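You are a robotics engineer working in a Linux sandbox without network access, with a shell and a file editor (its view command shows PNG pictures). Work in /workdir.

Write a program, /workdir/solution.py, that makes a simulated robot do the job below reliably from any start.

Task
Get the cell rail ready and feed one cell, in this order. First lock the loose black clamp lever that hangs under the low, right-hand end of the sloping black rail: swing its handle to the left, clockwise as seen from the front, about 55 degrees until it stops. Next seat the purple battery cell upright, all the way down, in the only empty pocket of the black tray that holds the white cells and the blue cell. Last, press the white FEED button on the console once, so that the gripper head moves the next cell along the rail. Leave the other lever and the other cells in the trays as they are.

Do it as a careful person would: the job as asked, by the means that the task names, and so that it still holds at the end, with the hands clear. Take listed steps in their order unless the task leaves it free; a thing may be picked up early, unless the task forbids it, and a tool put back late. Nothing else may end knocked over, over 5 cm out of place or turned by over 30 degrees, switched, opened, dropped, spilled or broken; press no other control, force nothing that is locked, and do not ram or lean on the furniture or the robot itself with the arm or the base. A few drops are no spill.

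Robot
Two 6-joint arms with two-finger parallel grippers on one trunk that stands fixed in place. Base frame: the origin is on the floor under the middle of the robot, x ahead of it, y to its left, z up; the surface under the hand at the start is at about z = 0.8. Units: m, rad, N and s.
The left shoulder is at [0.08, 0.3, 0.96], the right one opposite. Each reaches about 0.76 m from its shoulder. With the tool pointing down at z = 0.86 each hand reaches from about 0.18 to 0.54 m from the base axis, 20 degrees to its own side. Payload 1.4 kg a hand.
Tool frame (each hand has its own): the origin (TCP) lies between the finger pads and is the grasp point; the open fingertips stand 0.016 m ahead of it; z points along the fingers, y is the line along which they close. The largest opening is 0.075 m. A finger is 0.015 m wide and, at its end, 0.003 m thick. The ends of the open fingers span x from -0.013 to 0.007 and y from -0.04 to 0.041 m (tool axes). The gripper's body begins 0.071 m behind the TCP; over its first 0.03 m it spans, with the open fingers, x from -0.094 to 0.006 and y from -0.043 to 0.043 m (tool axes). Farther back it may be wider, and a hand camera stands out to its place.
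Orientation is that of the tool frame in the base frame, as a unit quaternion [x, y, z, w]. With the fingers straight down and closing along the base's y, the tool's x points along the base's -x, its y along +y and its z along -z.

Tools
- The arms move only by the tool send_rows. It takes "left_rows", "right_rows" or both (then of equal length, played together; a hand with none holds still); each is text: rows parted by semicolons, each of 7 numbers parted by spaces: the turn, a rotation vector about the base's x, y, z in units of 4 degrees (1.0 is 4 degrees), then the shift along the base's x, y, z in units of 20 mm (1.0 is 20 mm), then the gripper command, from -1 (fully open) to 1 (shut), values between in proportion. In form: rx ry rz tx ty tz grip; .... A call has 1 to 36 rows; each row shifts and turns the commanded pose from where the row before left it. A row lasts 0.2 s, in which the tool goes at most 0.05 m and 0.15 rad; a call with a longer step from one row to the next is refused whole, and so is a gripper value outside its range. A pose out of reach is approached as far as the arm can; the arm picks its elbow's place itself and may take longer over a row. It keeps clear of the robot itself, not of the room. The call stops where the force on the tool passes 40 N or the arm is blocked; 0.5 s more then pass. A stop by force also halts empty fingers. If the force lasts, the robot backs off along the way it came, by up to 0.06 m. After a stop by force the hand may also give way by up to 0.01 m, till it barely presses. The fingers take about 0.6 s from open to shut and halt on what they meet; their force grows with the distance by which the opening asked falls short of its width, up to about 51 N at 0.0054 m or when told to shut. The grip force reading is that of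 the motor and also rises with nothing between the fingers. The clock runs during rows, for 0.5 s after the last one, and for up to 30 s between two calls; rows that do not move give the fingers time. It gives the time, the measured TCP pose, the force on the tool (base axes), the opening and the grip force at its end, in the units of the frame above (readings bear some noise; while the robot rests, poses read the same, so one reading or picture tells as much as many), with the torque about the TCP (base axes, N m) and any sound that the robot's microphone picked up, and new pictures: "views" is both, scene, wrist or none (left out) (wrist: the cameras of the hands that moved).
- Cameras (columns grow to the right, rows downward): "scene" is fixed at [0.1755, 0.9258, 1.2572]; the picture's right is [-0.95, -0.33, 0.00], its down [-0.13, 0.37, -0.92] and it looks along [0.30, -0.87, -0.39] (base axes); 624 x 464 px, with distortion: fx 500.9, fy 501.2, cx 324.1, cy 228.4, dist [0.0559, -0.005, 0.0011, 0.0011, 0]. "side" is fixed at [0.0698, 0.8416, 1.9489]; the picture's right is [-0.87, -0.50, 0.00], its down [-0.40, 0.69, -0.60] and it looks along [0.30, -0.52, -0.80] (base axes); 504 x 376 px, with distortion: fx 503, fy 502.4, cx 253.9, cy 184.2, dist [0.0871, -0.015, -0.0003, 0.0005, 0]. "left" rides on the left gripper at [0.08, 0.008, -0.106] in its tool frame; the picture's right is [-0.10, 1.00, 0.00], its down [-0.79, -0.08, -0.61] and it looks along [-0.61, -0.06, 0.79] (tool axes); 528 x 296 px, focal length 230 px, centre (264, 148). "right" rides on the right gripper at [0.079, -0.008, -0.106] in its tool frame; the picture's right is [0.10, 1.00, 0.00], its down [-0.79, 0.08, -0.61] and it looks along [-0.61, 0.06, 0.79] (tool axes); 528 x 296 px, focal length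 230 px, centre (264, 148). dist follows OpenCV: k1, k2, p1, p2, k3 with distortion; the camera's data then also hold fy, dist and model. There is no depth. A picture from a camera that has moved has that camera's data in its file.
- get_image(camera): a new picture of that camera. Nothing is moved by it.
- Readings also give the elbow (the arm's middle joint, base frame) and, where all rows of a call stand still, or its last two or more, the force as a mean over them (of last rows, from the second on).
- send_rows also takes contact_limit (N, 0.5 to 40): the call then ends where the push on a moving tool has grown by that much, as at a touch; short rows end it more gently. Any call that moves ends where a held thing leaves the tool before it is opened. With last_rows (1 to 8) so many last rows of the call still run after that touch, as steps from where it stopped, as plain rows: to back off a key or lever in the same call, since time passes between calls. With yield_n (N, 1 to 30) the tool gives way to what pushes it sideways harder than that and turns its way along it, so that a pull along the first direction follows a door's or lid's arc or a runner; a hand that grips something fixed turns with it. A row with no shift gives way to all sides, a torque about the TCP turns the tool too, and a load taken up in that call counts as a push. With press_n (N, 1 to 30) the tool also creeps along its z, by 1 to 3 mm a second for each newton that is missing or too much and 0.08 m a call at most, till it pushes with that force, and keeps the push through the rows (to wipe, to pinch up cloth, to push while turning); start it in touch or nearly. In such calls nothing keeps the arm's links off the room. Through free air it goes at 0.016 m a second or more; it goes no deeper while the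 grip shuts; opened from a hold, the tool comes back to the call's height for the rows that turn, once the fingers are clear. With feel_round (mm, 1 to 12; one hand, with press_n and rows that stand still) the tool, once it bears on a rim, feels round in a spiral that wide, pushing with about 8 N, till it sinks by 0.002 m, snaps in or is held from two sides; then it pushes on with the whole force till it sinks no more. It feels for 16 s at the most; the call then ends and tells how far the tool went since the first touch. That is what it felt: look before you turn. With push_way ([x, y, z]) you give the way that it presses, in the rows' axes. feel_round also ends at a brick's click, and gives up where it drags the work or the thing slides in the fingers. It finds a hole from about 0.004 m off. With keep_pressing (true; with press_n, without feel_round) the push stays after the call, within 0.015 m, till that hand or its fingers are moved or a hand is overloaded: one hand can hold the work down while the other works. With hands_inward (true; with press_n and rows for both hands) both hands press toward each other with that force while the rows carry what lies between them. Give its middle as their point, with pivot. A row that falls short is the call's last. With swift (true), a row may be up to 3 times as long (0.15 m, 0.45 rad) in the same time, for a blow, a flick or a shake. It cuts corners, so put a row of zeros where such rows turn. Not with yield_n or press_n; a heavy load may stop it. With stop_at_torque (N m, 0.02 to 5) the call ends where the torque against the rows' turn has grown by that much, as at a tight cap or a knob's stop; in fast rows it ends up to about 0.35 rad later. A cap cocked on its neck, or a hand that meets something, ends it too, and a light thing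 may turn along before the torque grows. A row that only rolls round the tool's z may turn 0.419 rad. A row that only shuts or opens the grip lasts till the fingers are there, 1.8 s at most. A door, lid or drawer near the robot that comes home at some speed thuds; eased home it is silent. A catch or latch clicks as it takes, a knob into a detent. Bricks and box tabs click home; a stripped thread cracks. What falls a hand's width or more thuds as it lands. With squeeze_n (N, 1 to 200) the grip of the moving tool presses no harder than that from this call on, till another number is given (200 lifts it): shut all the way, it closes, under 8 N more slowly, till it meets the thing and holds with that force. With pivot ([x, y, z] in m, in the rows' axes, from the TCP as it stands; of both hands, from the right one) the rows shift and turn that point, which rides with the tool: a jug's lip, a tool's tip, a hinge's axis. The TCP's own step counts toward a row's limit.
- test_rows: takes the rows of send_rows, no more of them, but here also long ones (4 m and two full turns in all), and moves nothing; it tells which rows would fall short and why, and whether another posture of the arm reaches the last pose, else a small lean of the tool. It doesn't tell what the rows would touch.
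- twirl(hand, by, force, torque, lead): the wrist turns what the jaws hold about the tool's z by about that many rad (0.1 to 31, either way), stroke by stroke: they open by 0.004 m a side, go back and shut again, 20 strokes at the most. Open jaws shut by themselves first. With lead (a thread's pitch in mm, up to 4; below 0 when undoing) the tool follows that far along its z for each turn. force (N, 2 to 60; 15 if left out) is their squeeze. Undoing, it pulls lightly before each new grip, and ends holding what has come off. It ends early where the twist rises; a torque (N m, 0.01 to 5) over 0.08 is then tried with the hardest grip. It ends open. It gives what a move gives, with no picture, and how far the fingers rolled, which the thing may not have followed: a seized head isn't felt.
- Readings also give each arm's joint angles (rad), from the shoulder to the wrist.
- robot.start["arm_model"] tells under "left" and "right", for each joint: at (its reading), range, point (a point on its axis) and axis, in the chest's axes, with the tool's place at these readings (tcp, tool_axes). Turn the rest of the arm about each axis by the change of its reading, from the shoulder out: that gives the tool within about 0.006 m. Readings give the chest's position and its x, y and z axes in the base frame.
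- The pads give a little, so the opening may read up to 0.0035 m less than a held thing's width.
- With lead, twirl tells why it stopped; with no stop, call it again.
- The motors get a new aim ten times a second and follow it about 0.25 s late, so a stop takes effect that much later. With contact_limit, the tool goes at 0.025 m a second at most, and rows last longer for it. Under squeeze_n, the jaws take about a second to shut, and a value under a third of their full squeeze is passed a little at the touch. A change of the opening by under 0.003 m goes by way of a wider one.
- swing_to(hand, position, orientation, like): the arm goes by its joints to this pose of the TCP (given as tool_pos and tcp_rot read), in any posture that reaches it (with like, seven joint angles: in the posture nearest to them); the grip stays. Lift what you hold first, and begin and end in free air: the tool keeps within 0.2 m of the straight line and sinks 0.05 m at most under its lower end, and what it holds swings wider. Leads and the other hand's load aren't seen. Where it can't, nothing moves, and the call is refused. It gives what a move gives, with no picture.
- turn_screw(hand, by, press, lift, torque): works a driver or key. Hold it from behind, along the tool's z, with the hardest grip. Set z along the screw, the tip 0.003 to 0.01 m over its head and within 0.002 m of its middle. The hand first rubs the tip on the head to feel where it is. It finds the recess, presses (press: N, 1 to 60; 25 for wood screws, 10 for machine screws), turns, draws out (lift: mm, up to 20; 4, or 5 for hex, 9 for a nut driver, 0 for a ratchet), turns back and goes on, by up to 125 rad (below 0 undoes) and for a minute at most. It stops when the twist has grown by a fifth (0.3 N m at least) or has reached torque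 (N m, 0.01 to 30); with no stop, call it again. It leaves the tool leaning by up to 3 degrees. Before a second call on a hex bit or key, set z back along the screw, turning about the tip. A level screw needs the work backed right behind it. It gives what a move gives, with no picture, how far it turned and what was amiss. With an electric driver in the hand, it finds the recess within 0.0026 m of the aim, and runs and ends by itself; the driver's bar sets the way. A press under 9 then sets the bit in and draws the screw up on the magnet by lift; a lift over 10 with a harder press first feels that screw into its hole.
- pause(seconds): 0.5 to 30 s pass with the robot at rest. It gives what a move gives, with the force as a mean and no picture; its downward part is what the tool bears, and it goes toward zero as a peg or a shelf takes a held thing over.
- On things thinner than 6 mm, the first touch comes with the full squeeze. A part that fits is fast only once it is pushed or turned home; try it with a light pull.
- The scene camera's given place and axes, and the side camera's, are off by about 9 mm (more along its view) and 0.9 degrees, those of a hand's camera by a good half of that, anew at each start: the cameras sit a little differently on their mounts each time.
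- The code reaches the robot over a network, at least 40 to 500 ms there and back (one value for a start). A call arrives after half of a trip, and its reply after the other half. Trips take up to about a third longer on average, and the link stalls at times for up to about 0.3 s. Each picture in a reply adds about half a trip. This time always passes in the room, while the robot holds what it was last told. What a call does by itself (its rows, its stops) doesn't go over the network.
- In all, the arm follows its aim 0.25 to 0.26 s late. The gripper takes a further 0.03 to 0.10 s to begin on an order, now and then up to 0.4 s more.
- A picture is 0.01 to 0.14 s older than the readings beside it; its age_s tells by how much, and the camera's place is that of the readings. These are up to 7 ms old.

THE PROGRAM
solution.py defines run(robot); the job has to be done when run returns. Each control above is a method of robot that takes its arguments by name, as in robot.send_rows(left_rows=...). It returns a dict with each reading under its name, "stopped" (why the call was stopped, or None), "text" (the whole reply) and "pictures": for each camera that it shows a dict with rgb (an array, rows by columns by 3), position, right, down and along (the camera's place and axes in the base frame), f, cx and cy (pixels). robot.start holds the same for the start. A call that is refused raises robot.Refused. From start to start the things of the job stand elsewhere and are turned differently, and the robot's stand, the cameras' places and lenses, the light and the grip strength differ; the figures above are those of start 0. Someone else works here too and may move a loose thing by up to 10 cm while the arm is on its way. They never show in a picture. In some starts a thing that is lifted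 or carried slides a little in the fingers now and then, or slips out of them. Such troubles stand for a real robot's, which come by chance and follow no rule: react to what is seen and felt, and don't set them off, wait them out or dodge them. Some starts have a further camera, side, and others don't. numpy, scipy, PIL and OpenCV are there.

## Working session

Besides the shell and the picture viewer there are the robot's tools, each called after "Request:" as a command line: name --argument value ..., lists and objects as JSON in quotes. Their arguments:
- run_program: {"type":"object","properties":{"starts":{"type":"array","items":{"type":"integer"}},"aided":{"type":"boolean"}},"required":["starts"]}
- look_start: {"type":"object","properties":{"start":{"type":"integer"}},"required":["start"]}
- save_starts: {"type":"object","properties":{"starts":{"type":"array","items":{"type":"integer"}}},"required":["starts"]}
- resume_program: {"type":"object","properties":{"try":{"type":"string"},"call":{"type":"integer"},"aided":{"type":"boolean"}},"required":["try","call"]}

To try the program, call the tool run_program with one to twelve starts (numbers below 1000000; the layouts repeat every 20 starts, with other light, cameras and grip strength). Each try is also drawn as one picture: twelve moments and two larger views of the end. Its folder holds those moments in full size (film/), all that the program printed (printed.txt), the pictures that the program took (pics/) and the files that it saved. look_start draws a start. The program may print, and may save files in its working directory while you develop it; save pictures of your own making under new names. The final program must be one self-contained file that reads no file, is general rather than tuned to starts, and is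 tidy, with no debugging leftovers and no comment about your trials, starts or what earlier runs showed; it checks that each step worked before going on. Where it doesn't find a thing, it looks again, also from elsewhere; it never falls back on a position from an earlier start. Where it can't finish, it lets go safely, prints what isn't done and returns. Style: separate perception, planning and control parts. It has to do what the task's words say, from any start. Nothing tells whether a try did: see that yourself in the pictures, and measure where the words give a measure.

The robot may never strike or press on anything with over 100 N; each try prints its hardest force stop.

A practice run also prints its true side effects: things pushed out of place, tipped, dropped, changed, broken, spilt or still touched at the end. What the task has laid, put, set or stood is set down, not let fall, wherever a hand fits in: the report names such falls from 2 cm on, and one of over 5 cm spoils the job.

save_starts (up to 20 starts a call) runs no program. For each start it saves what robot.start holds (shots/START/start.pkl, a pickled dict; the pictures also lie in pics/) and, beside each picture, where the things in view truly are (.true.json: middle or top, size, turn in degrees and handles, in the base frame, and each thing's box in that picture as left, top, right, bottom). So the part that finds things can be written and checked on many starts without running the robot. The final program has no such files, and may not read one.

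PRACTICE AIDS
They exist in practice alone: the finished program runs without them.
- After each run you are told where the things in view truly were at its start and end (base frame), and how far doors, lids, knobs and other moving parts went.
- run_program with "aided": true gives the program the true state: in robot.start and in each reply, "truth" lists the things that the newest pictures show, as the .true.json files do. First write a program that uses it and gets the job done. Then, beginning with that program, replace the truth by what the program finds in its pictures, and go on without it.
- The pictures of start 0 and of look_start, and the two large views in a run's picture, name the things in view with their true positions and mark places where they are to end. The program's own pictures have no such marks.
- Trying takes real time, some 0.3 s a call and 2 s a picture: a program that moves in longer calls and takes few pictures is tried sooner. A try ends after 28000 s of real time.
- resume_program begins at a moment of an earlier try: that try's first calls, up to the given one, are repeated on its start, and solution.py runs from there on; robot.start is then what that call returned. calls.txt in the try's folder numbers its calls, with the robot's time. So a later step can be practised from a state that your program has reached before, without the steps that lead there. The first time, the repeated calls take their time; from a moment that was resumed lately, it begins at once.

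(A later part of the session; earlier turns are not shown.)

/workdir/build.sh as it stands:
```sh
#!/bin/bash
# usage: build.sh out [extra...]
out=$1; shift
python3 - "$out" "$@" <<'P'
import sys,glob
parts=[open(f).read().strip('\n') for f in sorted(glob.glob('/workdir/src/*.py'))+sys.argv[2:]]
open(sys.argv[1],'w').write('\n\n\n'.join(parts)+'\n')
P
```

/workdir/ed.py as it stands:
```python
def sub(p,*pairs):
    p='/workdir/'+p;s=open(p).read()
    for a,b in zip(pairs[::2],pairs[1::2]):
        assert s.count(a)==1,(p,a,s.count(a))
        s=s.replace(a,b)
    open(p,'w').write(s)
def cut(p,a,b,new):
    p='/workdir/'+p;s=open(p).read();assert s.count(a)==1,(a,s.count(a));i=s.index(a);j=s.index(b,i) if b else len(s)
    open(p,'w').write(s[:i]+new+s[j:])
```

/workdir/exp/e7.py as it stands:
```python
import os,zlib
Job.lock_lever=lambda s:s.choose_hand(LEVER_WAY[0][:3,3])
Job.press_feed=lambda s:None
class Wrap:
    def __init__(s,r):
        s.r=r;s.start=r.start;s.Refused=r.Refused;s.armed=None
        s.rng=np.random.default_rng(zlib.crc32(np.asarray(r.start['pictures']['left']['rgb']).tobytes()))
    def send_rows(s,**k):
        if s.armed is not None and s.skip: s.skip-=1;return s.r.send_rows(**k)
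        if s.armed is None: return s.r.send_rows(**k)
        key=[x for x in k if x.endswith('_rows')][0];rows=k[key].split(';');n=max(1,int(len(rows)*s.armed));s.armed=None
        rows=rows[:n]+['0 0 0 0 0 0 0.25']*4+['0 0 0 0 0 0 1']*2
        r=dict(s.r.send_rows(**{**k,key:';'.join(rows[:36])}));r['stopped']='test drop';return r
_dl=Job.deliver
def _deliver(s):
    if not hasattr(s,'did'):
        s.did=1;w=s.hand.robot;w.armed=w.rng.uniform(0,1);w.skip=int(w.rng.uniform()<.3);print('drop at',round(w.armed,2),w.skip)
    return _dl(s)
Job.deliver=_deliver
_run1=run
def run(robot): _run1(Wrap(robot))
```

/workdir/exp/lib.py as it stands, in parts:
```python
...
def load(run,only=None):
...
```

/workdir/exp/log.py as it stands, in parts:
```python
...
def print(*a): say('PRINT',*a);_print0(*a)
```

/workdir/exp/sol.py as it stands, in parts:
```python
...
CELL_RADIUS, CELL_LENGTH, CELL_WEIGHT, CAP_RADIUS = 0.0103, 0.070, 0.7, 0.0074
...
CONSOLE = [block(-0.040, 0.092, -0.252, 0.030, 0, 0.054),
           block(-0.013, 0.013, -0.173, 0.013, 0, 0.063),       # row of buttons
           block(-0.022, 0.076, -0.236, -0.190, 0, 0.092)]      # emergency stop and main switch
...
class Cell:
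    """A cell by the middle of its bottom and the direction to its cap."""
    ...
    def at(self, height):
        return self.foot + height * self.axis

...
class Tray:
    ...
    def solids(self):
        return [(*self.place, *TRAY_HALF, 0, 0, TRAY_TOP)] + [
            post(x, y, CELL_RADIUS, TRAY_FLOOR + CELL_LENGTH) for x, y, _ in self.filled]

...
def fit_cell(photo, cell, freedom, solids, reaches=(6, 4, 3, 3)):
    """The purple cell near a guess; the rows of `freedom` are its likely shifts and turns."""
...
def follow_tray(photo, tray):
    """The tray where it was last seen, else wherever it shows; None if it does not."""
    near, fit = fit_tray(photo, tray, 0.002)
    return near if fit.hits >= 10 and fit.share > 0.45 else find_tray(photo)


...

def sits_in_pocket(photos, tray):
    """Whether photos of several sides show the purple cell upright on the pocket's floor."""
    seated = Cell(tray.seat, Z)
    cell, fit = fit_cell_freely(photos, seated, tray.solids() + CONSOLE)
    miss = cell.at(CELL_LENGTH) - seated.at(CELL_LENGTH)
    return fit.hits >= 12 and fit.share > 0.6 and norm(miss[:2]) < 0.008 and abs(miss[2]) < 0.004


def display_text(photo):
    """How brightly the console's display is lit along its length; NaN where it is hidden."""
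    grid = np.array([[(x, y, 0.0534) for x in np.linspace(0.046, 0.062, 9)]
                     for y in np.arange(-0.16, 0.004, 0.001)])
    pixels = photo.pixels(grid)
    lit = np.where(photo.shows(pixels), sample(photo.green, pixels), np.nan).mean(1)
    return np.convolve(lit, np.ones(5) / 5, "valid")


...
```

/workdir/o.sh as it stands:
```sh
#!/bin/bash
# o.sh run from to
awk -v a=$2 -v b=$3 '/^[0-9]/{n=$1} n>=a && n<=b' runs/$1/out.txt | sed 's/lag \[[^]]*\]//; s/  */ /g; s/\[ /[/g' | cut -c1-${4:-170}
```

```bash
cd /workdir; sed -i "s/w.armed=w.rng.uniform(0,1);/w.rng.uniform();w.armed=w.rng.uniform(0,.85);/" exp/e7.py; ./build.sh solution.py exp/log.py exp/e7.py
```

```text
(no output)
```

Request:
run_program --starts '[0,2,3,4,7,11,17]' --aided true

```text
start 0: the program ran to its end; ended at 129 s after 52 calls; force stops 0; side effects: none; picture: runs/021_start0/film.png
truly, at the start (base frame, m): right black clamp lever middle [0.801, 0.217, 0.982], turned to 55.0 degrees (shut 0.0, open 55.0); purple returned cell middle [0.336, 0.317, 0.835], turned -24.0 degrees; black infeed tray pocket eight top [0.432, 0.503, 0.803], turned -90.0 degrees; white feed button middle [0.517, 0.421, 0.857], slid to -0.0 (shut 0.0, open 0.003); green cycle button middle [0.517, 0.301, 0.857], slid to -0.0 (shut 0.0, open 0.003); black reset button middle [0.517, 0.261, 0.857], slid to -0.0 (shut 0.0, open 0.003); yellow label button middle [0.517, 0.341, 0.857], slid to -0.0 (shut 0.0, open 0.003); blue push button middle [0.517, 0.381, 0.857], slid to -0.0 (shut 0.0, open 0.003); red emergency stop middle [0.517, 0.208, 0.877], slid to 0.0 (shut 0.0, open 0.006); red air valve middle [0.544, -0.312, 0.935], turned to 90.0 degrees (shut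 0.0, open 90.0); black pressure knob middle [0.544, -0.357, 0.942], turned to 250.0 degrees (shut 0.0, open 300.0); red main switch middle [0.571, 0.208, 0.862], turned to 90.0 degrees (shut 0.0, open 90.0); sponge middle [0.525, -0.15, 0.816]; new cell middle [0.394, 0.503, 0.838], turned -61.0 degrees; new cell middle [0.394, 0.541, 0.838], turned -99.0 degrees; blue returned cell middle [0.432, 0.541, 0.838], turned -70.0 degrees
truly, at the end (base frame, m): right black clamp lever middle [0.801, 0.217, 0.982], turned to 55.0 degrees (shut 0.0, open 55.0); purple returned cell middle [0.432, 0.503, 0.838], turned -105.0 degrees; black infeed tray pocket eight top [0.432, 0.503, 0.803], turned -90.0 degrees; white feed button middle [0.517, 0.421, 0.857], slid to -0.0 (shut 0.0, open 0.003); red air valve middle [0.544, -0.312, 0.935], turned to 90.0 degrees (shut 0.0, open 90.0); black pressure knob middle [0.544, -0.357, 0.942], turned to 250.0 degrees (shut 0.0, open 300.0); green cycle button middle [0.517, 0.301, 0.857], slid to -0.0 (shut 0.0, open 0.003); yellow label button middle [0.517, 0.341, 0.857], slid to -0.0 (shut 0.0, open 0.003); black reset button middle [0.517, 0.261, 0.857], slid to -0.0 (shut 0.0, open 0.003); red emergency stop middle [0.517, 0.208, 0.877], slid to 0.0 (shut 0.0, open 0.006); blue push button middle [0.517, 0.381, 0.857], slid to -0.0 (shut 0.0, open 0.003); new cell middle [0.394, 0.503, 0.838], turned -61.0 degrees; red main switch middle [0.571, 0.208, 0.862], turned to 90.0 degrees (shut 0.0, open 90.0); new cell middle [0.394, 0.541, 0.838], turned -99.0 degrees; sponge middle [0.525, -0.15, 0.816]; blue returned cell middle [0.432, 0.541, 0.838], turned -70.0 degrees
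truly, parts that move: right black clamp lever turns from 0 (shut) to 55 (open) degrees: 55 at the start, 55 to 55 on the way, 55 at the end; white feed button slides from 0 (shut) to 3 (open) mm: -0 at the start, -0 to -0 on the way, -0 at the end; green cycle button slides from 0 (shut) to 3 (open) mm: -0 at the start, -0 to -0 on the way, -0 at the end; black reset button slides from 0 (shut) to 3 (open) mm: -0 at the start, -0 to -0 on the way, -0 at the end; yellow label button slides from 0 (shut) to 3 (open) mm: -0 at the start, -0 to -0 on the way, -0 at the end; blue push button slides from 0 (shut) to 3 (open) mm: -0 at the start, -0 to -0 on the way, -0 at the end; red emergency stop slides from 0 (shut) to 6 (open) mm: 0 at the start, 0 to 0 on the way, 0 at the end; red air valve turns from 0 (shut) to 90 (open) degrees: 90 at the start, 90 to 90 on the way, 90 at the end
Done: lock the clamp lever.
drop at 0.59 0
Setback: a move ended early: test drop.
Setback: the cell is not in the fingers.
Done: seat the purple cell.
Done: press FEED.

start 2: the program ran to its end; ended at 179 s after 55 calls; force stops 0; side effects: none; picture: runs/021_start2/film.png
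truly, at the start (base frame, m): right black clamp lever middle [0.801, -0.283, 0.982], turned to 55.0 degrees (shut 0.0, open 55.0); purple returned cell middle [0.427, -0.203, 0.835], turned -129.0 degrees; black infeed tray pocket eight top [0.592, 0.003, 0.803], turned -90.0 degrees; white feed button middle [0.517, -0.079, 0.857], slid to -0.0 (shut 0.0, open 0.003); red emergency stop middle [0.517, -0.292, 0.877], slid to 0.0 (shut 0.0, open 0.006); red tester probe middle [0.522, 0.33, 0.856], slid to 0.0 (shut 0.0, open 0.013); black reset button middle [0.517, -0.239, 0.857], slid to -0.0 (shut 0.0, open 0.003); green cycle button middle [0.517, -0.199, 0.857], slid to -0.0 (shut 0.0, open 0.003); red main switch middle [0.571, -0.292, 0.862], turned to 90.0 degrees (shut 0.0, open 90.0); yellow label button middle [0.517, -0.159, 0.857], slid to -0.0 (shut 0.0, open 0.003); green test button middle [0.603, 0.322, 0.845], slid to -0.0 (shut 0.0, open 0.003); blue push button middle [0.517, -0.119, 0.857], slid to -0.0 (shut 0.0, open 0.003); green finished tray middle [0.59, 0.21, 0.813], turned -90.0 degrees; labelled cell middle [0.609, 0.191, 0.838], turned -161.0 degrees; new cell middle [0.554, 0.117, 0.838], turned -110.0 degrees; cleaning brush middle [0.52, -0.52, 0.817], turned -96.0 degrees
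truly, at the end (base frame, m): right black clamp lever middle [0.801, -0.283, 0.982], turned to 55.0 degrees (shut 0.0, open 55.0); purple returned cell middle [0.593, 0.004, 0.838], turned 12.0 degrees; black infeed tray pocket eight top [0.592, 0.003, 0.803], turned -90.0 degrees; white feed button middle [0.517, -0.079, 0.857], slid to -0.0 (shut 0.0, open 0.003); red tester probe middle [0.522, 0.33, 0.856], slid to 0.0 (shut 0.0, open 0.013); green test button middle [0.603, 0.322, 0.845], slid to -0.0 (shut 0.0, open 0.003); red emergency stop middle [0.517, -0.292, 0.877], slid to 0.0 (shut 0.0, open 0.006); green finished tray middle [0.59, 0.21, 0.813], turned -90.0 degrees; black reset button middle [0.517, -0.239, 0.857], slid to -0.0 (shut 0.0, open 0.003); labelled cell middle [0.609, 0.191, 0.838], turned -161.0 degrees; new cell middle [0.554, 0.117, 0.838], turned -110.0 degrees; green cycle button middle [0.517, -0.199, 0.857], slid to -0.0 (shut 0.0, open 0.003); labelled cell middle [0.647, 0.229, 0.838], turned -27.0 degrees; new cell middle [0.592, 0.117, 0.838], turned 129.0 degrees; yellow label button middle [0.517, -0.159, 0.857], slid to -0.0 (shut 0.0, open 0.003); new cell middle [0.554, 0.079, 0.838], turned 94.0 degrees
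truly, parts that move: right black clamp lever turns from 0 (shut) to 55 (open) degrees: 55 at the start, 55 to 55 on the way, 55 at the end; white feed button slides from 0 (shut) to 3 (open) mm: -0 at the start, -0 to -0 on the way, -0 at the end; red emergency stop slides from 0 (shut) to 6 (open) mm: 0 at the start, 0 to 0 on the way, 0 at the end; red tester probe slides from 0 (shut) to 13 (open) mm: 0 at the start, 0 to 0 on the way, 0 at the end; black reset button slides from 0 (shut) to 3 (open) mm: -0 at the start, -0 to -0 on the way, -0 at the end; green cycle button slides from 0 (shut) to 3 (open) mm: -0 at the start, -0 to -0 on the way, -0 at the end; red main switch turns from 0 (shut) to 90 (open) degrees: 90 at the start, 90 to 90 on the way, 90 at the end; yellow label button slides from 0 (shut) to 3 (open) mm: -0 at the start, -0 to -0 on the way, -0 at the end
Done: lock the clamp lever.
drop at 0.77 0
Setback: a move ended early: test drop.
Setback: the cell is not in the fingers.
Done: seat the purple cell.
Done: press FEED.

start 3: the program ran to its end; ended at 98 s after 40 calls; force stops 0; side effects: none; picture: runs/021_start3/film.png
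truly, at the start (base frame, m): right black clamp lever middle [0.801, -0.383, 0.982], turned to 55.0 degrees (shut 0.0, open 55.0); purple returned cell middle [0.294, -0.104, 0.835], turned -63.0 degrees; black infeed tray pocket eight top [0.499, -0.097, 0.803], turned -90.0 degrees; white feed button middle [0.517, -0.179, 0.857], slid to -0.0 (shut 0.0, open 0.003); green cycle button middle [0.517, -0.299, 0.857], slid to -0.0 (shut 0.0, open 0.003); black reset button middle [0.517, -0.339, 0.857], slid to -0.0 (shut 0.0, open 0.003); yellow label button middle [0.517, -0.259, 0.857], slid to -0.0 (shut 0.0, open 0.003); tester contact pin middle [0.522, 0.338, 0.854], slid to -0.0 (shut 0.0, open 0.004); red tester probe middle [0.522, 0.23, 0.856], slid to 0.0 (shut 0.0, open 0.013); blue push button middle [0.517, -0.219, 0.857], slid to -0.0 (shut 0.0, open 0.003); red emergency stop middle [0.517, -0.392, 0.877], slid to 0.0 (shut 0.0, open 0.006); orange charge button middle [0.52, 0.452, 0.845], slid to -0.0 (shut 0.0, open 0.003); red main switch middle [0.571, -0.392, 0.862], turned to 90.0 degrees (shut 0.0, open 90.0); new cell middle [0.461, -0.097, 0.838], turned -61.0 degrees; green test button middle [0.603, 0.222, 0.845], slid to -0.0 (shut 0.0, open 0.003); green finished tray middle [0.497, 0.11, 0.813], turned -90.0 degrees
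truly, at the end (base frame, m): right black clamp lever middle [0.801, -0.383, 0.982], turned to 55.0 degrees (shut 0.0, open 55.0); purple returned cell middle [0.498, -0.098, 0.838], turned -78.0 degrees; black infeed tray pocket eight top [0.499, -0.097, 0.803], turned -90.0 degrees; white feed button middle [0.517, -0.179, 0.857], slid to -0.0 (shut 0.0, open 0.003); tester contact pin middle [0.522, 0.338, 0.854], slid to -0.0 (shut 0.0, open 0.004); red tester probe middle [0.522, 0.23, 0.856], slid to 0.0 (shut 0.0, open 0.013); orange charge button middle [0.52, 0.452, 0.845], slid to -0.0 (shut 0.0, open 0.003); green test button middle [0.603, 0.222, 0.845], slid to -0.0 (shut 0.0, open 0.003); green finished tray middle [0.497, 0.11, 0.813], turned -90.0 degrees; labelled cell middle [0.554, 0.129, 0.838], turned -27.0 degrees; labelled cell middle [0.516, 0.091, 0.838], turned -161.0 degrees; green cycle button middle [0.517, -0.299, 0.857], slid to -0.0 (shut 0.0, open 0.003); black reset button middle [0.517, -0.339, 0.857], slid to -0.0 (shut 0.0, open 0.003); yellow label button middle [0.517, -0.259, 0.857], slid to -0.0 (shut 0.0, open 0.003); red emergency stop middle [0.517, -0.392, 0.877], slid to 0.0 (shut 0.0, open 0.006); red charger probe middle [0.518, 0.521, 0.856], slid to 0.0 (shut 0.0, open 0.013)
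truly, parts that move: right black clamp lever turns from 0 (shut) to 55 (open) degrees: 55 at the start, 55 to 55 on the way, 55 at the end; white feed button slides from 0 (shut) to 3 (open) mm: -0 at the start, -0 to -0 on the way, -0 at the end; green cycle button slides from 0 (shut) to 3 (open) mm: -0 at the start, -0 to -0 on the way, -0 at the end; black reset button slides from 0 (shut) to 3 (open) mm: -0 at the start, -0 to -0 on the way, -0 at the end; yellow label button slides from 0 (shut) to 3 (open) mm: -0 at the start, -0 to -0 on the way, -0 at the end; tester contact pin slides from 0 (shut) to 4 (open) mm: -0 at the start, -0 to -0 on the way, -0 at the end; red tester probe slides from 0 (shut) to 13 (open) mm: 0 at the start, 0 to 0 on the way, 0 at the end; blue push button slides from 0 (shut) to 3 (open) mm: -0 at the start, -0 to -0 on the way, -0 at the end
Done: lock the clamp lever.
drop at 0.15 0
Setback: a move ended early: test drop.
Done: seat the purple cell.
Done: press FEED.

start 4: the program ran to its end; ended at 101 s after 41 calls; force stops 0; side effects: none; picture: runs/021_start4/film.png
truly, at the start (base frame, m): right black clamp lever middle [0.801, -0.283, 0.982], turned to 55.0 degrees (shut 0.0, open 55.0); purple returned cell middle [0.27, -0.057, 0.835], turned 29.0 degrees; black infeed tray pocket eight top [0.484, 0.003, 0.803], turned -90.0 degrees; white feed button middle [0.517, -0.079, 0.857], slid to -0.0 (shut 0.0, open 0.003); red emergency stop middle [0.517, -0.292, 0.877], slid to 0.0 (shut 0.0, open 0.006); red tester probe middle [0.522, 0.33, 0.856], slid to 0.0 (shut 0.0, open 0.013); black reset button middle [0.517, -0.239, 0.857], slid to -0.0 (shut 0.0, open 0.003); green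 finished tray middle [0.482, 0.21, 0.813], turned -90.0 degrees; labelled cell middle [0.501, 0.191, 0.838], turned -161.0 degrees; green cycle button middle [0.517, -0.199, 0.857], slid to -0.0 (shut 0.0, open 0.003); labelled cell middle [0.539, 0.229, 0.838], turned -27.0 degrees; red main switch middle [0.571, -0.292, 0.862], turned to 90.0 degrees (shut 0.0, open 90.0); labelled cell middle [0.539, 0.191, 0.838], turned -136.0 degrees; yellow label button middle [0.517, -0.159, 0.857], slid to -0.0 (shut 0.0, open 0.003); new cell middle [0.446, 0.117, 0.838], turned -110.0 degrees; new cell middle [0.484, 0.117, 0.838], turned 129.0 degrees
truly, at the end (base frame, m): right black clamp lever middle [0.801, -0.283, 0.982], turned to 55.0 degrees (shut 0.0, open 55.0); purple returned cell middle [0.483, 0.002, 0.838], turned 14.0 degrees; black infeed tray pocket eight top [0.484, 0.003, 0.803], turned -90.0 degrees; white feed button middle [0.517, -0.079, 0.857], slid to -0.0 (shut 0.0, open 0.003); red tester probe middle [0.522, 0.33, 0.856], slid to 0.0 (shut 0.0, open 0.013); green finished tray middle [0.482, 0.21, 0.813], turned -90.0 degrees; labelled cell middle [0.501, 0.191, 0.838], turned -161.0 degrees; labelled cell middle [0.539, 0.229, 0.838], turned -27.0 degrees; labelled cell middle [0.539, 0.191, 0.838], turned -136.0 degrees; new cell middle [0.446, 0.117, 0.838], turned -110.0 degrees; new cell middle [0.484, 0.117, 0.838], turned 129.0 degrees; green test button middle [0.603, 0.322, 0.845], slid to -0.0 (shut 0.0, open 0.003); red emergency stop middle [0.517, -0.292, 0.877], slid to 0.0 (shut 0.0, open 0.006); new cell middle [0.446, 0.079, 0.838], turned 94.0 degrees; black reset button middle [0.517, -0.239, 0.857], slid to -0.0 (shut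 0.0, open 0.003); new cell middle [0.484, 0.079, 0.838], turned 46.0 degrees
truly, parts that move: right black clamp lever turns from 0 (shut) to 55 (open) degrees: 55 at the start, 55 to 55 on the way, 55 at the end; white feed button slides from 0 (shut) to 3 (open) mm: -0 at the start, -0 to -0 on the way, -0 at the end; red emergency stop slides from 0 (shut) to 6 (open) mm: 0 at the start, 0 to 0 on the way, 0 at the end; red tester probe slides from 0 (shut) to 13 (open) mm: 0 at the start, 0 to 0 on the way, 0 at the end; black reset button slides from 0 (shut) to 3 (open) mm: -0 at the start, -0 to -0 on the way, -0 at the end; green cycle button slides from 0 (shut) to 3 (open) mm: -0 at the start, -0 to -0 on the way, -0 at the end; red main switch turns from 0 (shut) to 90 (open) degrees: 90 at the start, 90 to 90 on the way, 90 at the end; yellow label button slides from 0 (shut) to 3 (open) mm: -0 at the start, -0 to -0 on the way, -0 at the end
Done: lock the clamp lever.
drop at 0.44 0
Setback: a move ended early: test drop.
Done: seat the purple cell.
Done: press FEED.

start 7: the program ran to its end; ended at 599 s after 125 calls; force stops 0; side effects: none; picture: runs/021_start7/film.png
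truly, at the start (base frame, m): right black clamp lever middle [0.801, -0.383, 0.982], turned to 55.0 degrees (shut 0.0, open 55.0); purple returned cell middle [0.349, -0.24, 0.835], turned 43.0 degrees; black infeed tray pocket eight top [0.595, -0.097, 0.803], turned -90.0 degrees; white feed button middle [0.517, -0.179, 0.857], slid to -0.0 (shut 0.0, open 0.003); green cycle button middle [0.517, -0.299, 0.857], slid to -0.0 (shut 0.0, open 0.003); yellow label button middle [0.517, -0.259, 0.857], slid to -0.0 (shut 0.0, open 0.003); black reset button middle [0.517, -0.339, 0.857], slid to -0.0 (shut 0.0, open 0.003); tester contact pin middle [0.522, 0.338, 0.854], slid to -0.0 (shut 0.0, open 0.004); blue push button middle [0.517, -0.219, 0.857], slid to -0.0 (shut 0.0, open 0.003); red tester probe middle [0.522, 0.23, 0.856], slid to 0.0 (shut 0.0, open 0.013); red emergency stop middle [0.517, -0.392, 0.877], slid to 0.0 (shut 0.0, open 0.006); red main switch middle [0.571, -0.392, 0.862], turned to 90.0 degrees (shut 0.0, open 90.0); orange charge button middle [0.52, 0.452, 0.845], slid to -0.0 (shut 0.0, open 0.003); green test button middle [0.603, 0.222, 0.845], slid to -0.0 (shut 0.0, open 0.003); red charger probe middle [0.518, 0.521, 0.856], slid to 0.0 (shut 0.0, open 0.013); new cell middle [0.557, -0.097, 0.838], turned -61.0 degrees
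truly, at the end (base frame, m): right black clamp lever middle [0.801, -0.383, 0.982], turned to 55.0 degrees (shut 0.0, open 55.0); purple returned cell middle [0.596, -0.096, 0.838], turned -4.0 degrees; black infeed tray pocket eight top [0.595, -0.097, 0.803], turned -90.0 degrees; white feed button middle [0.517, -0.179, 0.857], slid to -0.0 (shut 0.0, open 0.003); tester contact pin middle [0.522, 0.338, 0.854], slid to -0.0 (shut 0.0, open 0.004); red tester probe middle [0.522, 0.23, 0.856], slid to 0.0 (shut 0.0, open 0.013); orange charge button middle [0.52, 0.452, 0.845], slid to -0.0 (shut 0.0, open 0.003); green cycle button middle [0.517, -0.299, 0.857], slid to -0.0 (shut 0.0, open 0.003); green test button middle [0.603, 0.222, 0.845], slid to -0.0 (shut 0.0, open 0.003); yellow label button middle [0.517, -0.259, 0.857], slid to -0.0 (shut 0.0, open 0.003); black reset button middle [0.517, -0.339, 0.857], slid to -0.0 (shut 0.0, open 0.003); red emergency stop middle [0.517, -0.392, 0.877], slid to 0.0 (shut 0.0, open 0.006); blue push button middle [0.517, -0.219, 0.857], slid to -0.0 (shut 0.0, open 0.003); red charger probe middle [0.518, 0.521, 0.856], slid to 0.0 (shut 0.0, open 0.013); green finished tray middle [0.593, 0.11, 0.813], turned -90.0 degrees; red main switch middle [0.571, -0.392, 0.862], turned to 90.0 degrees (shut 0.0, open 90.0)
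truly, parts that move: right black clamp lever turns from 0 (shut) to 55 (open) degrees: 55 at the start, 55 to 55 on the way, 55 at the end; white feed button slides from 0 (shut) to 3 (open) mm: -0 at the start, -0 to -0 on the way, -0 at the end; green cycle button slides from 0 (shut) to 3 (open) mm: -0 at the start, -0 to -0 on the way, -0 at the end; yellow label button slides from 0 (shut) to 3 (open) mm: -0 at the start, -0 to -0 on the way, -0 at the end; black reset button slides from 0 (shut) to 3 (open) mm: -0 at the start, -0 to -0 on the way, -0 at the end; tester contact pin slides from 0 (shut) to 4 (open) mm: -0 at the start, -0 to -0 on the way, -0 at the end; blue push button slides from 0 (shut) to 3 (open) mm: -0 at the start, -0 to -0 on the way, -0 at the end; red tester probe slides from 0 (shut) to 13 (open) mm: 0 at the start, 0 to 0 on the way, 0 at the end
Done: lock the clamp lever.
drop at 0.63 0
Setback: a move ended early: test drop.
Setback: the cell is not in the fingers.
Setback: the cell is not where it was.
Done: seat the purple cell.
Done: press FEED.

start 11: the program ran to its end; ended at 101 s after 43 calls; force stops 0; side effects: none; picture: runs/021_start11/film.png
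truly, at the start (base frame, m): right black clamp lever middle [0.801, -0.283, 0.982], turned to 55.0 degrees (shut 0.0, open 55.0); purple returned cell middle [0.308, -0.067, 0.835], turned -111.0 degrees; black infeed tray pocket eight top [0.49, 0.003, 0.803], turned -90.0 degrees; white feed button middle [0.517, -0.079, 0.857], slid to -0.0 (shut 0.0, open 0.003); red emergency stop middle [0.517, -0.292, 0.877], slid to 0.0 (shut 0.0, open 0.006); red tester probe middle [0.522, 0.33, 0.856], slid to 0.0 (shut 0.0, open 0.013); black reset button middle [0.517, -0.239, 0.857], slid to -0.0 (shut 0.0, open 0.003); green finished tray middle [0.488, 0.21, 0.813], turned -90.0 degrees; green cycle button middle [0.517, -0.199, 0.857], slid to -0.0 (shut 0.0, open 0.003); labelled cell middle [0.507, 0.191, 0.838], turned -161.0 degrees; labelled cell middle [0.545, 0.229, 0.838], turned -27.0 degrees; red main switch middle [0.571, -0.292, 0.862], turned to 90.0 degrees (shut 0.0, open 90.0); yellow label button middle [0.517, -0.159, 0.857], slid to -0.0 (shut 0.0, open 0.003); labelled cell middle [0.545, 0.191, 0.838], turned -136.0 degrees; new cell middle [0.452, 0.117, 0.838], turned -110.0 degrees; green test button middle [0.603, 0.322, 0.845], slid to -0.0 (shut 0.0, open 0.003)
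truly, at the end (base frame, m): right black clamp lever middle [0.801, -0.283, 0.982], turned to 55.0 degrees (shut 0.0, open 55.0); purple returned cell middle [0.489, 0.002, 0.838], turned -119.0 degrees; black infeed tray pocket eight top [0.49, 0.003, 0.803], turned -90.0 degrees; white feed button middle [0.517, -0.079, 0.857], slid to -0.0 (shut 0.0, open 0.003); red tester probe middle [0.522, 0.33, 0.856], slid to 0.0 (shut 0.0, open 0.013); green finished tray middle [0.488, 0.21, 0.813], turned -90.0 degrees; labelled cell middle [0.507, 0.191, 0.838], turned -161.0 degrees; labelled cell middle [0.545, 0.229, 0.838], turned -27.0 degrees; labelled cell middle [0.545, 0.191, 0.838], turned -136.0 degrees; new cell middle [0.452, 0.117, 0.838], turned -110.0 degrees; new cell middle [0.49, 0.117, 0.838], turned 129.0 degrees; green test button middle [0.603, 0.322, 0.845], slid to -0.0 (shut 0.0, open 0.003); red emergency stop middle [0.517, -0.292, 0.877], slid to 0.0 (shut 0.0, open 0.006); new cell middle [0.452, 0.079, 0.838], turned 94.0 degrees; black reset button middle [0.517, -0.239, 0.857], slid to -0.0 (shut 0.0, open 0.003); new cell middle [0.49, 0.079, 0.838], turned 46.0 degrees
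truly, parts that move: right black clamp lever turns from 0 (shut) to 55 (open) degrees: 55 at the start, 55 to 55 on the way, 55 at the end; white feed button slides from 0 (shut) to 3 (open) mm: -0 at the start, -0 to -0 on the way, -0 at the end; red emergency stop slides from 0 (shut) to 6 (open) mm: 0 at the start, 0 to 0 on the way, 0 at the end; red tester probe slides from 0 (shut) to 13 (open) mm: 0 at the start, 0 to 0 on the way, 0 at the end; black reset button slides from 0 (shut) to 3 (open) mm: -0 at the start, -0 to -0 on the way, -0 at the end; green cycle button slides from 0 (shut) to 3 (open) mm: -0 at the start, -0 to -0 on the way, -0 at the end; red main switch turns from 0 (shut) to 90 (open) degrees: 90 at the start, 90 to 90 on the way, 90 at the end; yellow label button slides from 0 (shut) to 3 (open) mm: -0 at the start, -0 to -0 on the way, -0 at the end
Done: lock the clamp lever.
drop at 0.33 1
Setback: a move ended early: test drop.
Done: seat the purple cell.
Done: press FEED.

start 17: the program ran to its end; ended at 127 s after 50 calls; force stops 0; side effects: none; picture: runs/021_start17/film.png
truly, at the start (base frame, m): right black clamp lever middle [0.801, -0.283, 0.982], turned to 55.0 degrees (shut 0.0, open 55.0); purple returned cell middle [0.242, -0.237, 0.835], turned 99.0 degrees; black infeed tray pocket eight top [0.457, 0.003, 0.803], turned -90.0 degrees; white feed button middle [0.517, -0.079, 0.857], slid to -0.0 (shut 0.0, open 0.003); red emergency stop middle [0.517, -0.292, 0.877], slid to 0.0 (shut 0.0, open 0.006); green finished tray middle [0.455, 0.21, 0.813], turned -90.0 degrees; red tester probe middle [0.522, 0.33, 0.856], slid to 0.0 (shut 0.0, open 0.013); black reset button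 middle [0.517, -0.239, 0.857], slid to -0.0 (shut 0.0, open 0.003); labelled cell middle [0.474, 0.191, 0.838], turned -161.0 degrees; labelled cell middle [0.512, 0.229, 0.838], turned -27.0 degrees; green cycle button middle [0.517, -0.199, 0.857], slid to -0.0 (shut 0.0, open 0.003); labelled cell middle [0.512, 0.191, 0.838], turned -136.0 degrees; red main switch middle [0.571, -0.292, 0.862], turned to 90.0 degrees (shut 0.0, open 90.0); yellow label button middle [0.517, -0.159, 0.857], slid to -0.0 (shut 0.0, open 0.003); new cell middle [0.419, 0.117, 0.838], turned -110.0 degrees; new cell middle [0.457, 0.117, 0.838], turned 129.0 degrees
truly, at the end (base frame, m): right black clamp lever middle [0.801, -0.283, 0.982], turned to 55.0 degrees (shut 0.0, open 55.0); purple returned cell middle [0.458, 0.003, 0.838], turned 81.0 degrees; black infeed tray pocket eight top [0.457, 0.003, 0.803], turned -90.0 degrees; white feed button middle [0.517, -0.079, 0.857], slid to -0.0 (shut 0.0, open 0.003); green finished tray middle [0.455, 0.21, 0.813], turned -90.0 degrees; red tester probe middle [0.522, 0.33, 0.856], slid to 0.0 (shut 0.0, open 0.013); labelled cell middle [0.474, 0.191, 0.838], turned -161.0 degrees; labelled cell middle [0.512, 0.229, 0.838], turned -27.0 degrees; labelled cell middle [0.512, 0.191, 0.838], turned -136.0 degrees; new cell middle [0.419, 0.117, 0.838], turned -110.0 degrees; new cell middle [0.457, 0.117, 0.838], turned 129.0 degrees; green test button middle [0.603, 0.322, 0.845], slid to -0.0 (shut 0.0, open 0.003); red emergency stop middle [0.517, -0.292, 0.877], slid to 0.0 (shut 0.0, open 0.006); new cell middle [0.419, 0.079, 0.838], turned 94.0 degrees; new cell middle [0.457, 0.079, 0.838], turned 46.0 degrees; black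 reset button middle [0.517, -0.239, 0.857], slid to -0.0 (shut 0.0, open 0.003)
truly, parts that move: right black clamp lever turns from 0 (shut) to 55 (open) degrees: 55 at the start, 55 to 55 on the way, 55 at the end; white feed button slides from 0 (shut) to 3 (open) mm: -0 at the start, -0 to -0 on the way, -0 at the end; red emergency stop slides from 0 (shut) to 6 (open) mm: 0 at the start, 0 to 0 on the way, 0 at the end; red tester probe slides from 0 (shut) to 13 (open) mm: 0 at the start, 0 to 0 on the way, 0 at the end; black reset button slides from 0 (shut) to 3 (open) mm: -0 at the start, -0 to -0 on the way, -0 at the end; green cycle button slides from 0 (shut) to 3 (open) mm: -0 at the start, -0 to -0 on the way, -0 at the end; red main switch turns from 0 (shut) to 90 (open) degrees: 90 at the start, 90 to 90 on the way, 90 at the end; yellow label button slides from 0 (shut) to 3 (open) mm: -0 at the start, -0 to -0 on the way, -0 at the end
Done: lock the clamp lever.
drop at 0.13 1
Setback: a move ended early: test drop.
Done: seat the purple cell.
Done: press FEED.
```

```bash
cd /workdir; grep -h sits_in runs/021_*/out.txt | sed 's/  */ /g' | cut -c1-175; ./o.sh 021_start7 13 112 150 | grep -v "^[0-9]* move<travel<look_at\|marks\|follow_tray\|foot_slide" | head -70
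```

```text
 sits_in_pocket False [-96.5 73.9 42.8] ax [22.6 17.5 49.3] true-err [-11.5 -8.1 4.8] tilt 0 vs 30.1 apart 30 24/39 11/45 16/26 11/39 24/39 11/45
 sits_in_pocket True [-86.2 81.1 38.9] ax [ 0.5 1.4 57. ] true-err [-1.2 -0.9 0.9] tilt 0 vs 1.6 apart 20 31/32 30/32 29/32 32/34 31/32 30/32
 sits_in_pocket True [-28.1 81.3 38.2] ax [-0.6 0.6 57. ] true-err [-0.1 0.3 0.2] tilt 0 vs 0.8 apart 31 27/32 23/30 26/30 23/31 27/32 23/30
 sits_in_pocket False [-59.5 79.7 23.9] ax [ 1.3 4.5 56.8] true-err [ -0.5 -2.3 -14.1] tilt 0 vs 4.8 apart 30 20/25 23/29 24/30 22/29 20/25 23/29
 sits_in_pocket False [-58.8 82. 44.9] ax [ -5.1 -10.5 55.8] true-err [ 0.2 -0. 6.9] tilt 0 vs 11.8 apart 15 32/32 31/34 30/32 32/34 32/32 31/34
 sits_in_pocket True [-59. 81.2 35.9] ax [-0.2 3.2 56.9] true-err [-0. -0.8 -2.1] tilt 0 vs 3.2 apart 29 29/30 28/30 31/32 28/32 29/30 28/30
 sits_in_pocket False [53.4 68.5 67. ] ax [ 1.1 -4.1 56.8] true-err [14.4 28.5 13. ] tilt 40 vs 4.3 apart 10 7/38 9/45 7/30 4/31 7/38 9/45
 sits_in_pocket False [66.2 70.5 42.5] ax [30. 35.3 33.2] true-err [ 27.2 30.5 -11.5] tilt 40 vs 54.3 apart 17 13/48 10/46 9/30 9/37 13/48 10/46
 sits_in_pocket False [78.1 82.6 18.3] ax [ -8.8 -13.8 54.6] true-err [ 39.1 42.6 -35.7] tilt 40 vs 16.7 apart 23 6/22 5/21 5/32 7/30 6/22 5/21
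 sits_in_pocket True [77.4 85. 37.2] ax [-5.9 -7.5 56.2] true-err [ 1.4 2. -0.8] tilt 0 vs 9.6 apart 11 25/30 28/30 22/30 30/34 25/30 28/30
 sits_in_pocket False [-28.8 75.6 45.2] ax [ 0.7 -0.9 57. ] true-err [-9.8 -5.4 7.2] tilt 0 vs 1.1 apart 31 28/34 18/34 26/30 19/33 28/34 18/34
 sits_in_pocket False [-39.2 66.2 42.8] ax [17.4 -0.5 54.3] true-err [-20.2 -14.8 4.8] tilt 0 vs 17.8 apart 15 9/45 13/36 12/32 9/29 9/45 13/36
 sits_in_pocket True [-18.8 80.9 37.7] ax [-0.3 1.5 57. ] true-err [ 0.2 -0.1 -0.3] tilt 0 vs 1.6 apart 31 29/30 25/30 31/32 27/32 29/30 25/30
 sits_in_pocket True [-33.5 83.1 37.6] ax [ 0.3 -3.7 56.9] true-err [ 0.5 2.1 -0.4] tilt 0 vs 3.7 apart 30 22/30 26/30 25/30 28/32 22/30 26/30
 sits_in_pocket False [79.2 82.4 26.2] ax [-0.5 0.6 57. ] true-err [ 0.2 -0.6 -11.8] tilt 0 vs 0.8 apart 31 21/26 21/26 24/30 22/27 21/26 21/26
 sits_in_pocket False [73.7 73.6 28. ] ax [15.7 25.5 48.5] true-err [ -5.3 -9.4 -10. ] tilt 0 vs 31.6 apart 16 21/27 20/36 22/30 24/32 21/27 20/36
 sits_in_pocket False [74.9 74.6 32.4] ax [ 0.1 6.7 56.6] true-err [-4.1 -8.4 -5.6] tilt 0 vs 6.7 apart 16 22/27 20/26 25/32 21/26 22/27 20/26
 sits_in_pocket False [79.3 82. 26.7] ax [-0.4 1.6 57. ] true-err [ 0.3 -1. -11.3] tilt 0 vs 1.7 apart 31 21/25 22/26 26/30 22/28 21/25 22/26
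 sits_in_pocket True [80.2 84. 40.8] ax [ -8.5 -10.8 55.3] true-err [1.2 1. 2.8] tilt 0 vs 13.9 apart 16 30/32 28/32 29/30 30/32 30/32 28/32
13 move<travel<carry_to_tray 36.2 at [2.9 52.2 92.1] err [-74.4 1.4 -4. ] [-0.2 -1. -0.1] w 0.0 test drop 
PRINT Setback: a move ended early: test drop.
14 look<held_cell<empty_hand<seat_cell 37.2 at [1.5 54.1 92. ] err [-75.8 3.3 -4.1] [-0.1 -1. -0. ] w 0.0 
PRINT Setback: the cell is not in the fingers.
 find_cell [4.2 42. 35. ] ax [0. 0. 57.] true-err [0.2 -0. 0. ] tilt 0 vs 0.0 37/45 9/31
 follow_cell [3.9 41.9 35.5] ax [0. 0. 57.] true-err [-0.1 -0.1 0.5] tilt 0 vs 0.0 35/38
 plan_grasp (30.0, array([27., -0., 50.]), 85, 0.06) 
19 move<travel<pick_up 54.0 at [6. 38.2 99.1] err [1.9 -2. 2.1] [-1.1 0.1 -0.2] w 60.2 
 follow_cell [4.5 40. 35.5] ax [0. 0. 57.] true-err [0.5 -2. 0.5] tilt 0 vs 0.0 20/20
20 move<pick_up<seat_cell 56.5 at [2.5 38.8 56.6] err [-1.8 0.5 -0.9] [-0.8 0.3 0.1] w 60.2 
 follow_cell [4.3 42.5 34.8] ax [0. 0. 57.] true-err [0.3 0.5 -0.2] tilt 0 vs 0.0 17/18
21 move<pick_up<seat_cell 58.4 at [3.2 39.2 57.1] err [-1. -1.5 0.3] [-0.7 0.2 0.1] w 60.2 
 follow_cell [4.3 42.3 35. ] ax [0. 0. 57.] true-err [0.3 0.3 -0. ] tilt 0 vs 0.0 17/18
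22 grip<pick_up<seat_cell 60.2 at [4.6 40.1 57.6] err [0.5 -0.6 0.9] [-0.7 -0. 0.1] w 20.1 
23 move<pick_up<seat_cell 62.1 at [4.9 40.2 73.3] err [0.3 0.1 0.7] [-0.1 0.5 0. ] w 20.1 
24 move<travel<carry_to_tray 67.8 at [76.9 51. 101.3] err [0.8 1. 0.7] [0.5 0.2 0.2] w 20.1 
25 move<settle_on<hover 71.8 at [73.9 81.9 87.6] err [-2.1 0.7 -1. ] [0.5 0.5 0. ] w 20.1 
26 move<settle_on<hover 75.1 at [76.6 81.9 87.8] err [0.7 0.8 -0.8] [0.2 0.2 0.1] w 20.1 
27 move<settle_on<hover 78.2 at [76. 81. 88.2] err [0.1 0. -0.4] [0. 0.1 -0. ] w 20.1 
28 enter_pocket<deliver<_deliver 80.5 at [74.5 80.5 68. ] err [-1.5 -0.6 -3.7] [-0.1 0.2 0. ] w 20.1 
29 lower<deliver<_deliver 82.3 at [74.6 80.5 60.1] err [0.1 0. -0.7] [-0. 0. -0.] w 20.1 
30 lower<deliver<_deliver 84.0 at [76.5 81.2 59.8] err [1.9 0.7 4.7] [0.2 -0.8 0. ] w 20.1 
31 release<deliver<_deliver 85.6 at [76.8 81.6 60.6] err [0.3 0.4 0.8] [0.1 -0.1 0. ] w 20.1 
32 grip<release<deliver<_deliver 87.1 at [76.8 81.6 60.5] err [0.3 0.4 0.7] [0.1 -0.1 0. ] w 30.0 
33 move<release<deliver 89.2 at [78.2 81.2 100.9] err [1.4 -0.4 0.4] [0. -0.2 0.1] w 30.0 
 sits_in_pocket False [79.2 82.4 26.2] ax [-0.5 0.6 57. ] true-err [0.2 -0.6 -11.8] tilt 0 vs 0.8 apart 31 21/26 21/26 24/30 22/27 21/26 21/26
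 sits_in_pocket False [73.7 73.6 28. ] ax [15.7 25.5 48.5] true-err [-5.3 -9.4 -10. ] tilt 0 vs 31.6 apart 16 21/27 20/36 22/30 24/32 21/27 20/36
 sits_in_pocket False [74.9 74.6 32.4] ax [0.1 6.7 56.6] true-err [-4.1 -8.4 -5.6] tilt 0 vs 6.7 apart 16 22/27 20/26 25/32 21/26 22/27 20/26
 find_cell None 23/29 16/26
 find_cell None 29/30 5/5
 find_cell None 24/32 20/33
 find_leaning_cell None 40/48 24/48 25/48 10/48 37/45 36/48
 find_cell None 21/29 14/25
 find_cell None 21/29 14/25
 find_cell None 19/32 21/32
 find_leaning_cell None 33/45 38/48 27/47 24/47 42/48 26/48
 find_cell None 23/29 13/26
 find_cell None 28/30 3/4
 find_cell None 17/32 18/32
 find_leaning_cell None 23/48 31/48 20/30 4/48 22/39 40/48
 find_cell None 19/29 13/26
 find_cell None 29/30 4/4
 find_cell None 23/32 17/34
 find_leaning_cell None 20/46 5/15 30/44 11/48 15/46 6/16
 find_cell None 17/29 17/25
 find_cell None 17/29 17/25
 find_cell None 15/30 18/32
 find_leaning_cell None 41/45 27/31 27/29 28/32 26/29 26/26
 find_cell None 13/17 12/25
 find_cell None 28/28 0/0
 find_cell None 26/30 17/28
 find_leaning_cell None 17/36 30/33 30/38 8/26 14/36 32/36
 find_cell None 19/29 15/26
 find_cell None 29/30 2/2
 find_cell None 27/32 21/33
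 find_leaning_cell None 14/46 5/38 40/45 5/48 21/42 14/46
 find_cell None 17/30 12/23
 find_cell None 26/30 0/0
 find_cell None 22/30 17/28
 find_leaning_cell None 16/42 8/11 27/41 10/32 13/41 8/8
 find_cell None 17/29 16/26
 find_cell None 30/30 2/2
 find_cell None 24/30 17/32
 find_leaning_cell None 7/35 5/29 17/31 9/48 12/38 10/32
 find_cell None 16/29 13/25
 find_cell None 29/30 2/2
 find_cell None 15/32 14/32
 find_leaning_cell None 16/48 14/45 26/38 7/48 14/43 15/42
 find_cell None 20/29 16/26
 find_cell None 24/30 5/5
```

```bash
cd /workdir; python3 - <<'P'
from ed import *
cut('src/d_things.py','def sits_in_pocket(','def display_text(','''def sits_in_pocket(photo, tray):
    """Whether the purple cell's outline is that of one upright on the pocket's floor."""
    freedom = np.diag([0.001, 0.001, 0.002, 0.02, 0.02, 0])[:5]
    cell, fit = fit_cell(photo, Cell(tray.seat, Z), freedom, tray.solids() + CONSOLE, (5, 4, 3, 3))
    miss = cell.at(CELL_LENGTH) - tray.seat - CELL_LENGTH * Z
    return fit.hits >= 14 and fit.share > 0.65 and norm(miss[:2]) < 0.005 and miss[2] < 0.003


''')
P
./build.sh exp/sol.py; cat > exp/t24.py <<'P'
from lib import *
import sol
f0=sol.fit_cell;last=[]
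def fc(*a,**k): r=f0(*a,**k);last[:]=r;return r
sol.fit_cell=fc
for run in sorted(glob.glob('/workdir/runs/019_*')+glob.glob('/workdir/runs/02[01]_*')):
    run=run.split('/')[-1];L=pickle.load(open(f'/workdir/runs/{run}/log.pkl','rb'))
    I=[i for i,r in enumerate(L) if 'is_seated' in r.get('who',[]) and r.get('pictures')][:8];del L
    P=load(run,I);o=[]
    for i in I:
        p=P[i];t=p.T['purple returned cell'];tr=follow_tray(p,p.tray) or p.tray;ok=sits_in_pocket(p,tr);c,f=last;m=c.at(.07)-tr.seat-.07*Z
        o.append(f"{'S' if abs(t['centre'][2]-.838)<.0015 else '-'}{'+' if ok else 'x'} {f.hits}/{f.shown} {norm(m[:2])*1e3:.1f},{m[2]*1e3:.1f}")
    print(run,' | '.join(o))
P
cd exp; python3 t24.py
```

```text
019_start1 -x 6/30 3.5,-0.3 | -x 7/32 0.8,0.7 | -x 10/30 1.0,-0.0
019_start10 -x 5/30 0.9,0.7 | -x 14/32 1.9,-2.4 | -x 7/30 1.5,-0.0
019_start2 S+ 26/30 0.7,-0.5
019_start3 -x 6/32 0.6,0.0 | -x 4/32 0.5,-1.0 | -x 1/25 0.3,0.0
019_start5 -x 6/30 1.3,0.0 | -x 6/30 0.2,-0.0 | -x 1/27 0.6,-0.0
019_start8 S+ 26/30 0.6,-0.3
020_start1 -x 3/30 1.5,-1.8 | -x 6/32 1.6,0.1 | -x 2/30 0.8,-0.0 | -x 2/32 0.6,0.5 | -x 6/32 1.2,0.4 | -x 3/30 1.0,0.0 | -x 3/32 0.5,0.0 | -x 4/32 0.9,0.6
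020_start10 -x 15/32 3.9,-0.5
020_start4 
020_start5 S+ 26/30 1.1,-1.0
020_start7 S+ 27/30 1.0,-1.4
020_start9 -x 7/30 1.0,-0.0 | -x 6/32 0.7,-0.4 | -x 2/25 0.4,0.0 | S+ 26/30 1.0,-1.1
021_start0 S+ 22/27 0.9,-1.1 | S+ 30/32 1.2,0.7 | S+ 31/32 1.3,1.0
021_start11 S+ 28/30 1.0,-2.0 | S+ 24/30 1.0,0.0
021_start17 S+ 26/30 1.2,-1.0 | S+ 32/32 2.1,0.7 | S+ 30/32 1.2,0.3 | S+ 30/32 1.6,-0.1
021_start2 -x 2/30 1.2,-0.0 | -x 5/30 1.1,-0.0 | -x 3/32 0.7,0.6 | -x 1/30 0.4,-0.0 | S+ 23/30 0.4,-1.1 | S+ 29/30 0.5,-1.0
021_start3 S+ 23/30 1.2,-1.6 | Sx 2/32 2.5,2.3 | S+ 30/32 1.1,-2.5 | S+ 26/30 1.4,0.1
021_start4 S+ 24/30 1.0,-2.3 | S+ 27/32 1.5,-0.1
021_start7 S+ 28/30 0.5,-0.7 | S+ 27/30 0.6,0.5 | S+ 29/32 0.7,-1.1 | S+ 28/30 0.6,-0.7 | S+ 25/30 0.5,-0.7 | S+ 29/30 0.6,0.4 | S+ 28/32 0.8,-1.1
```

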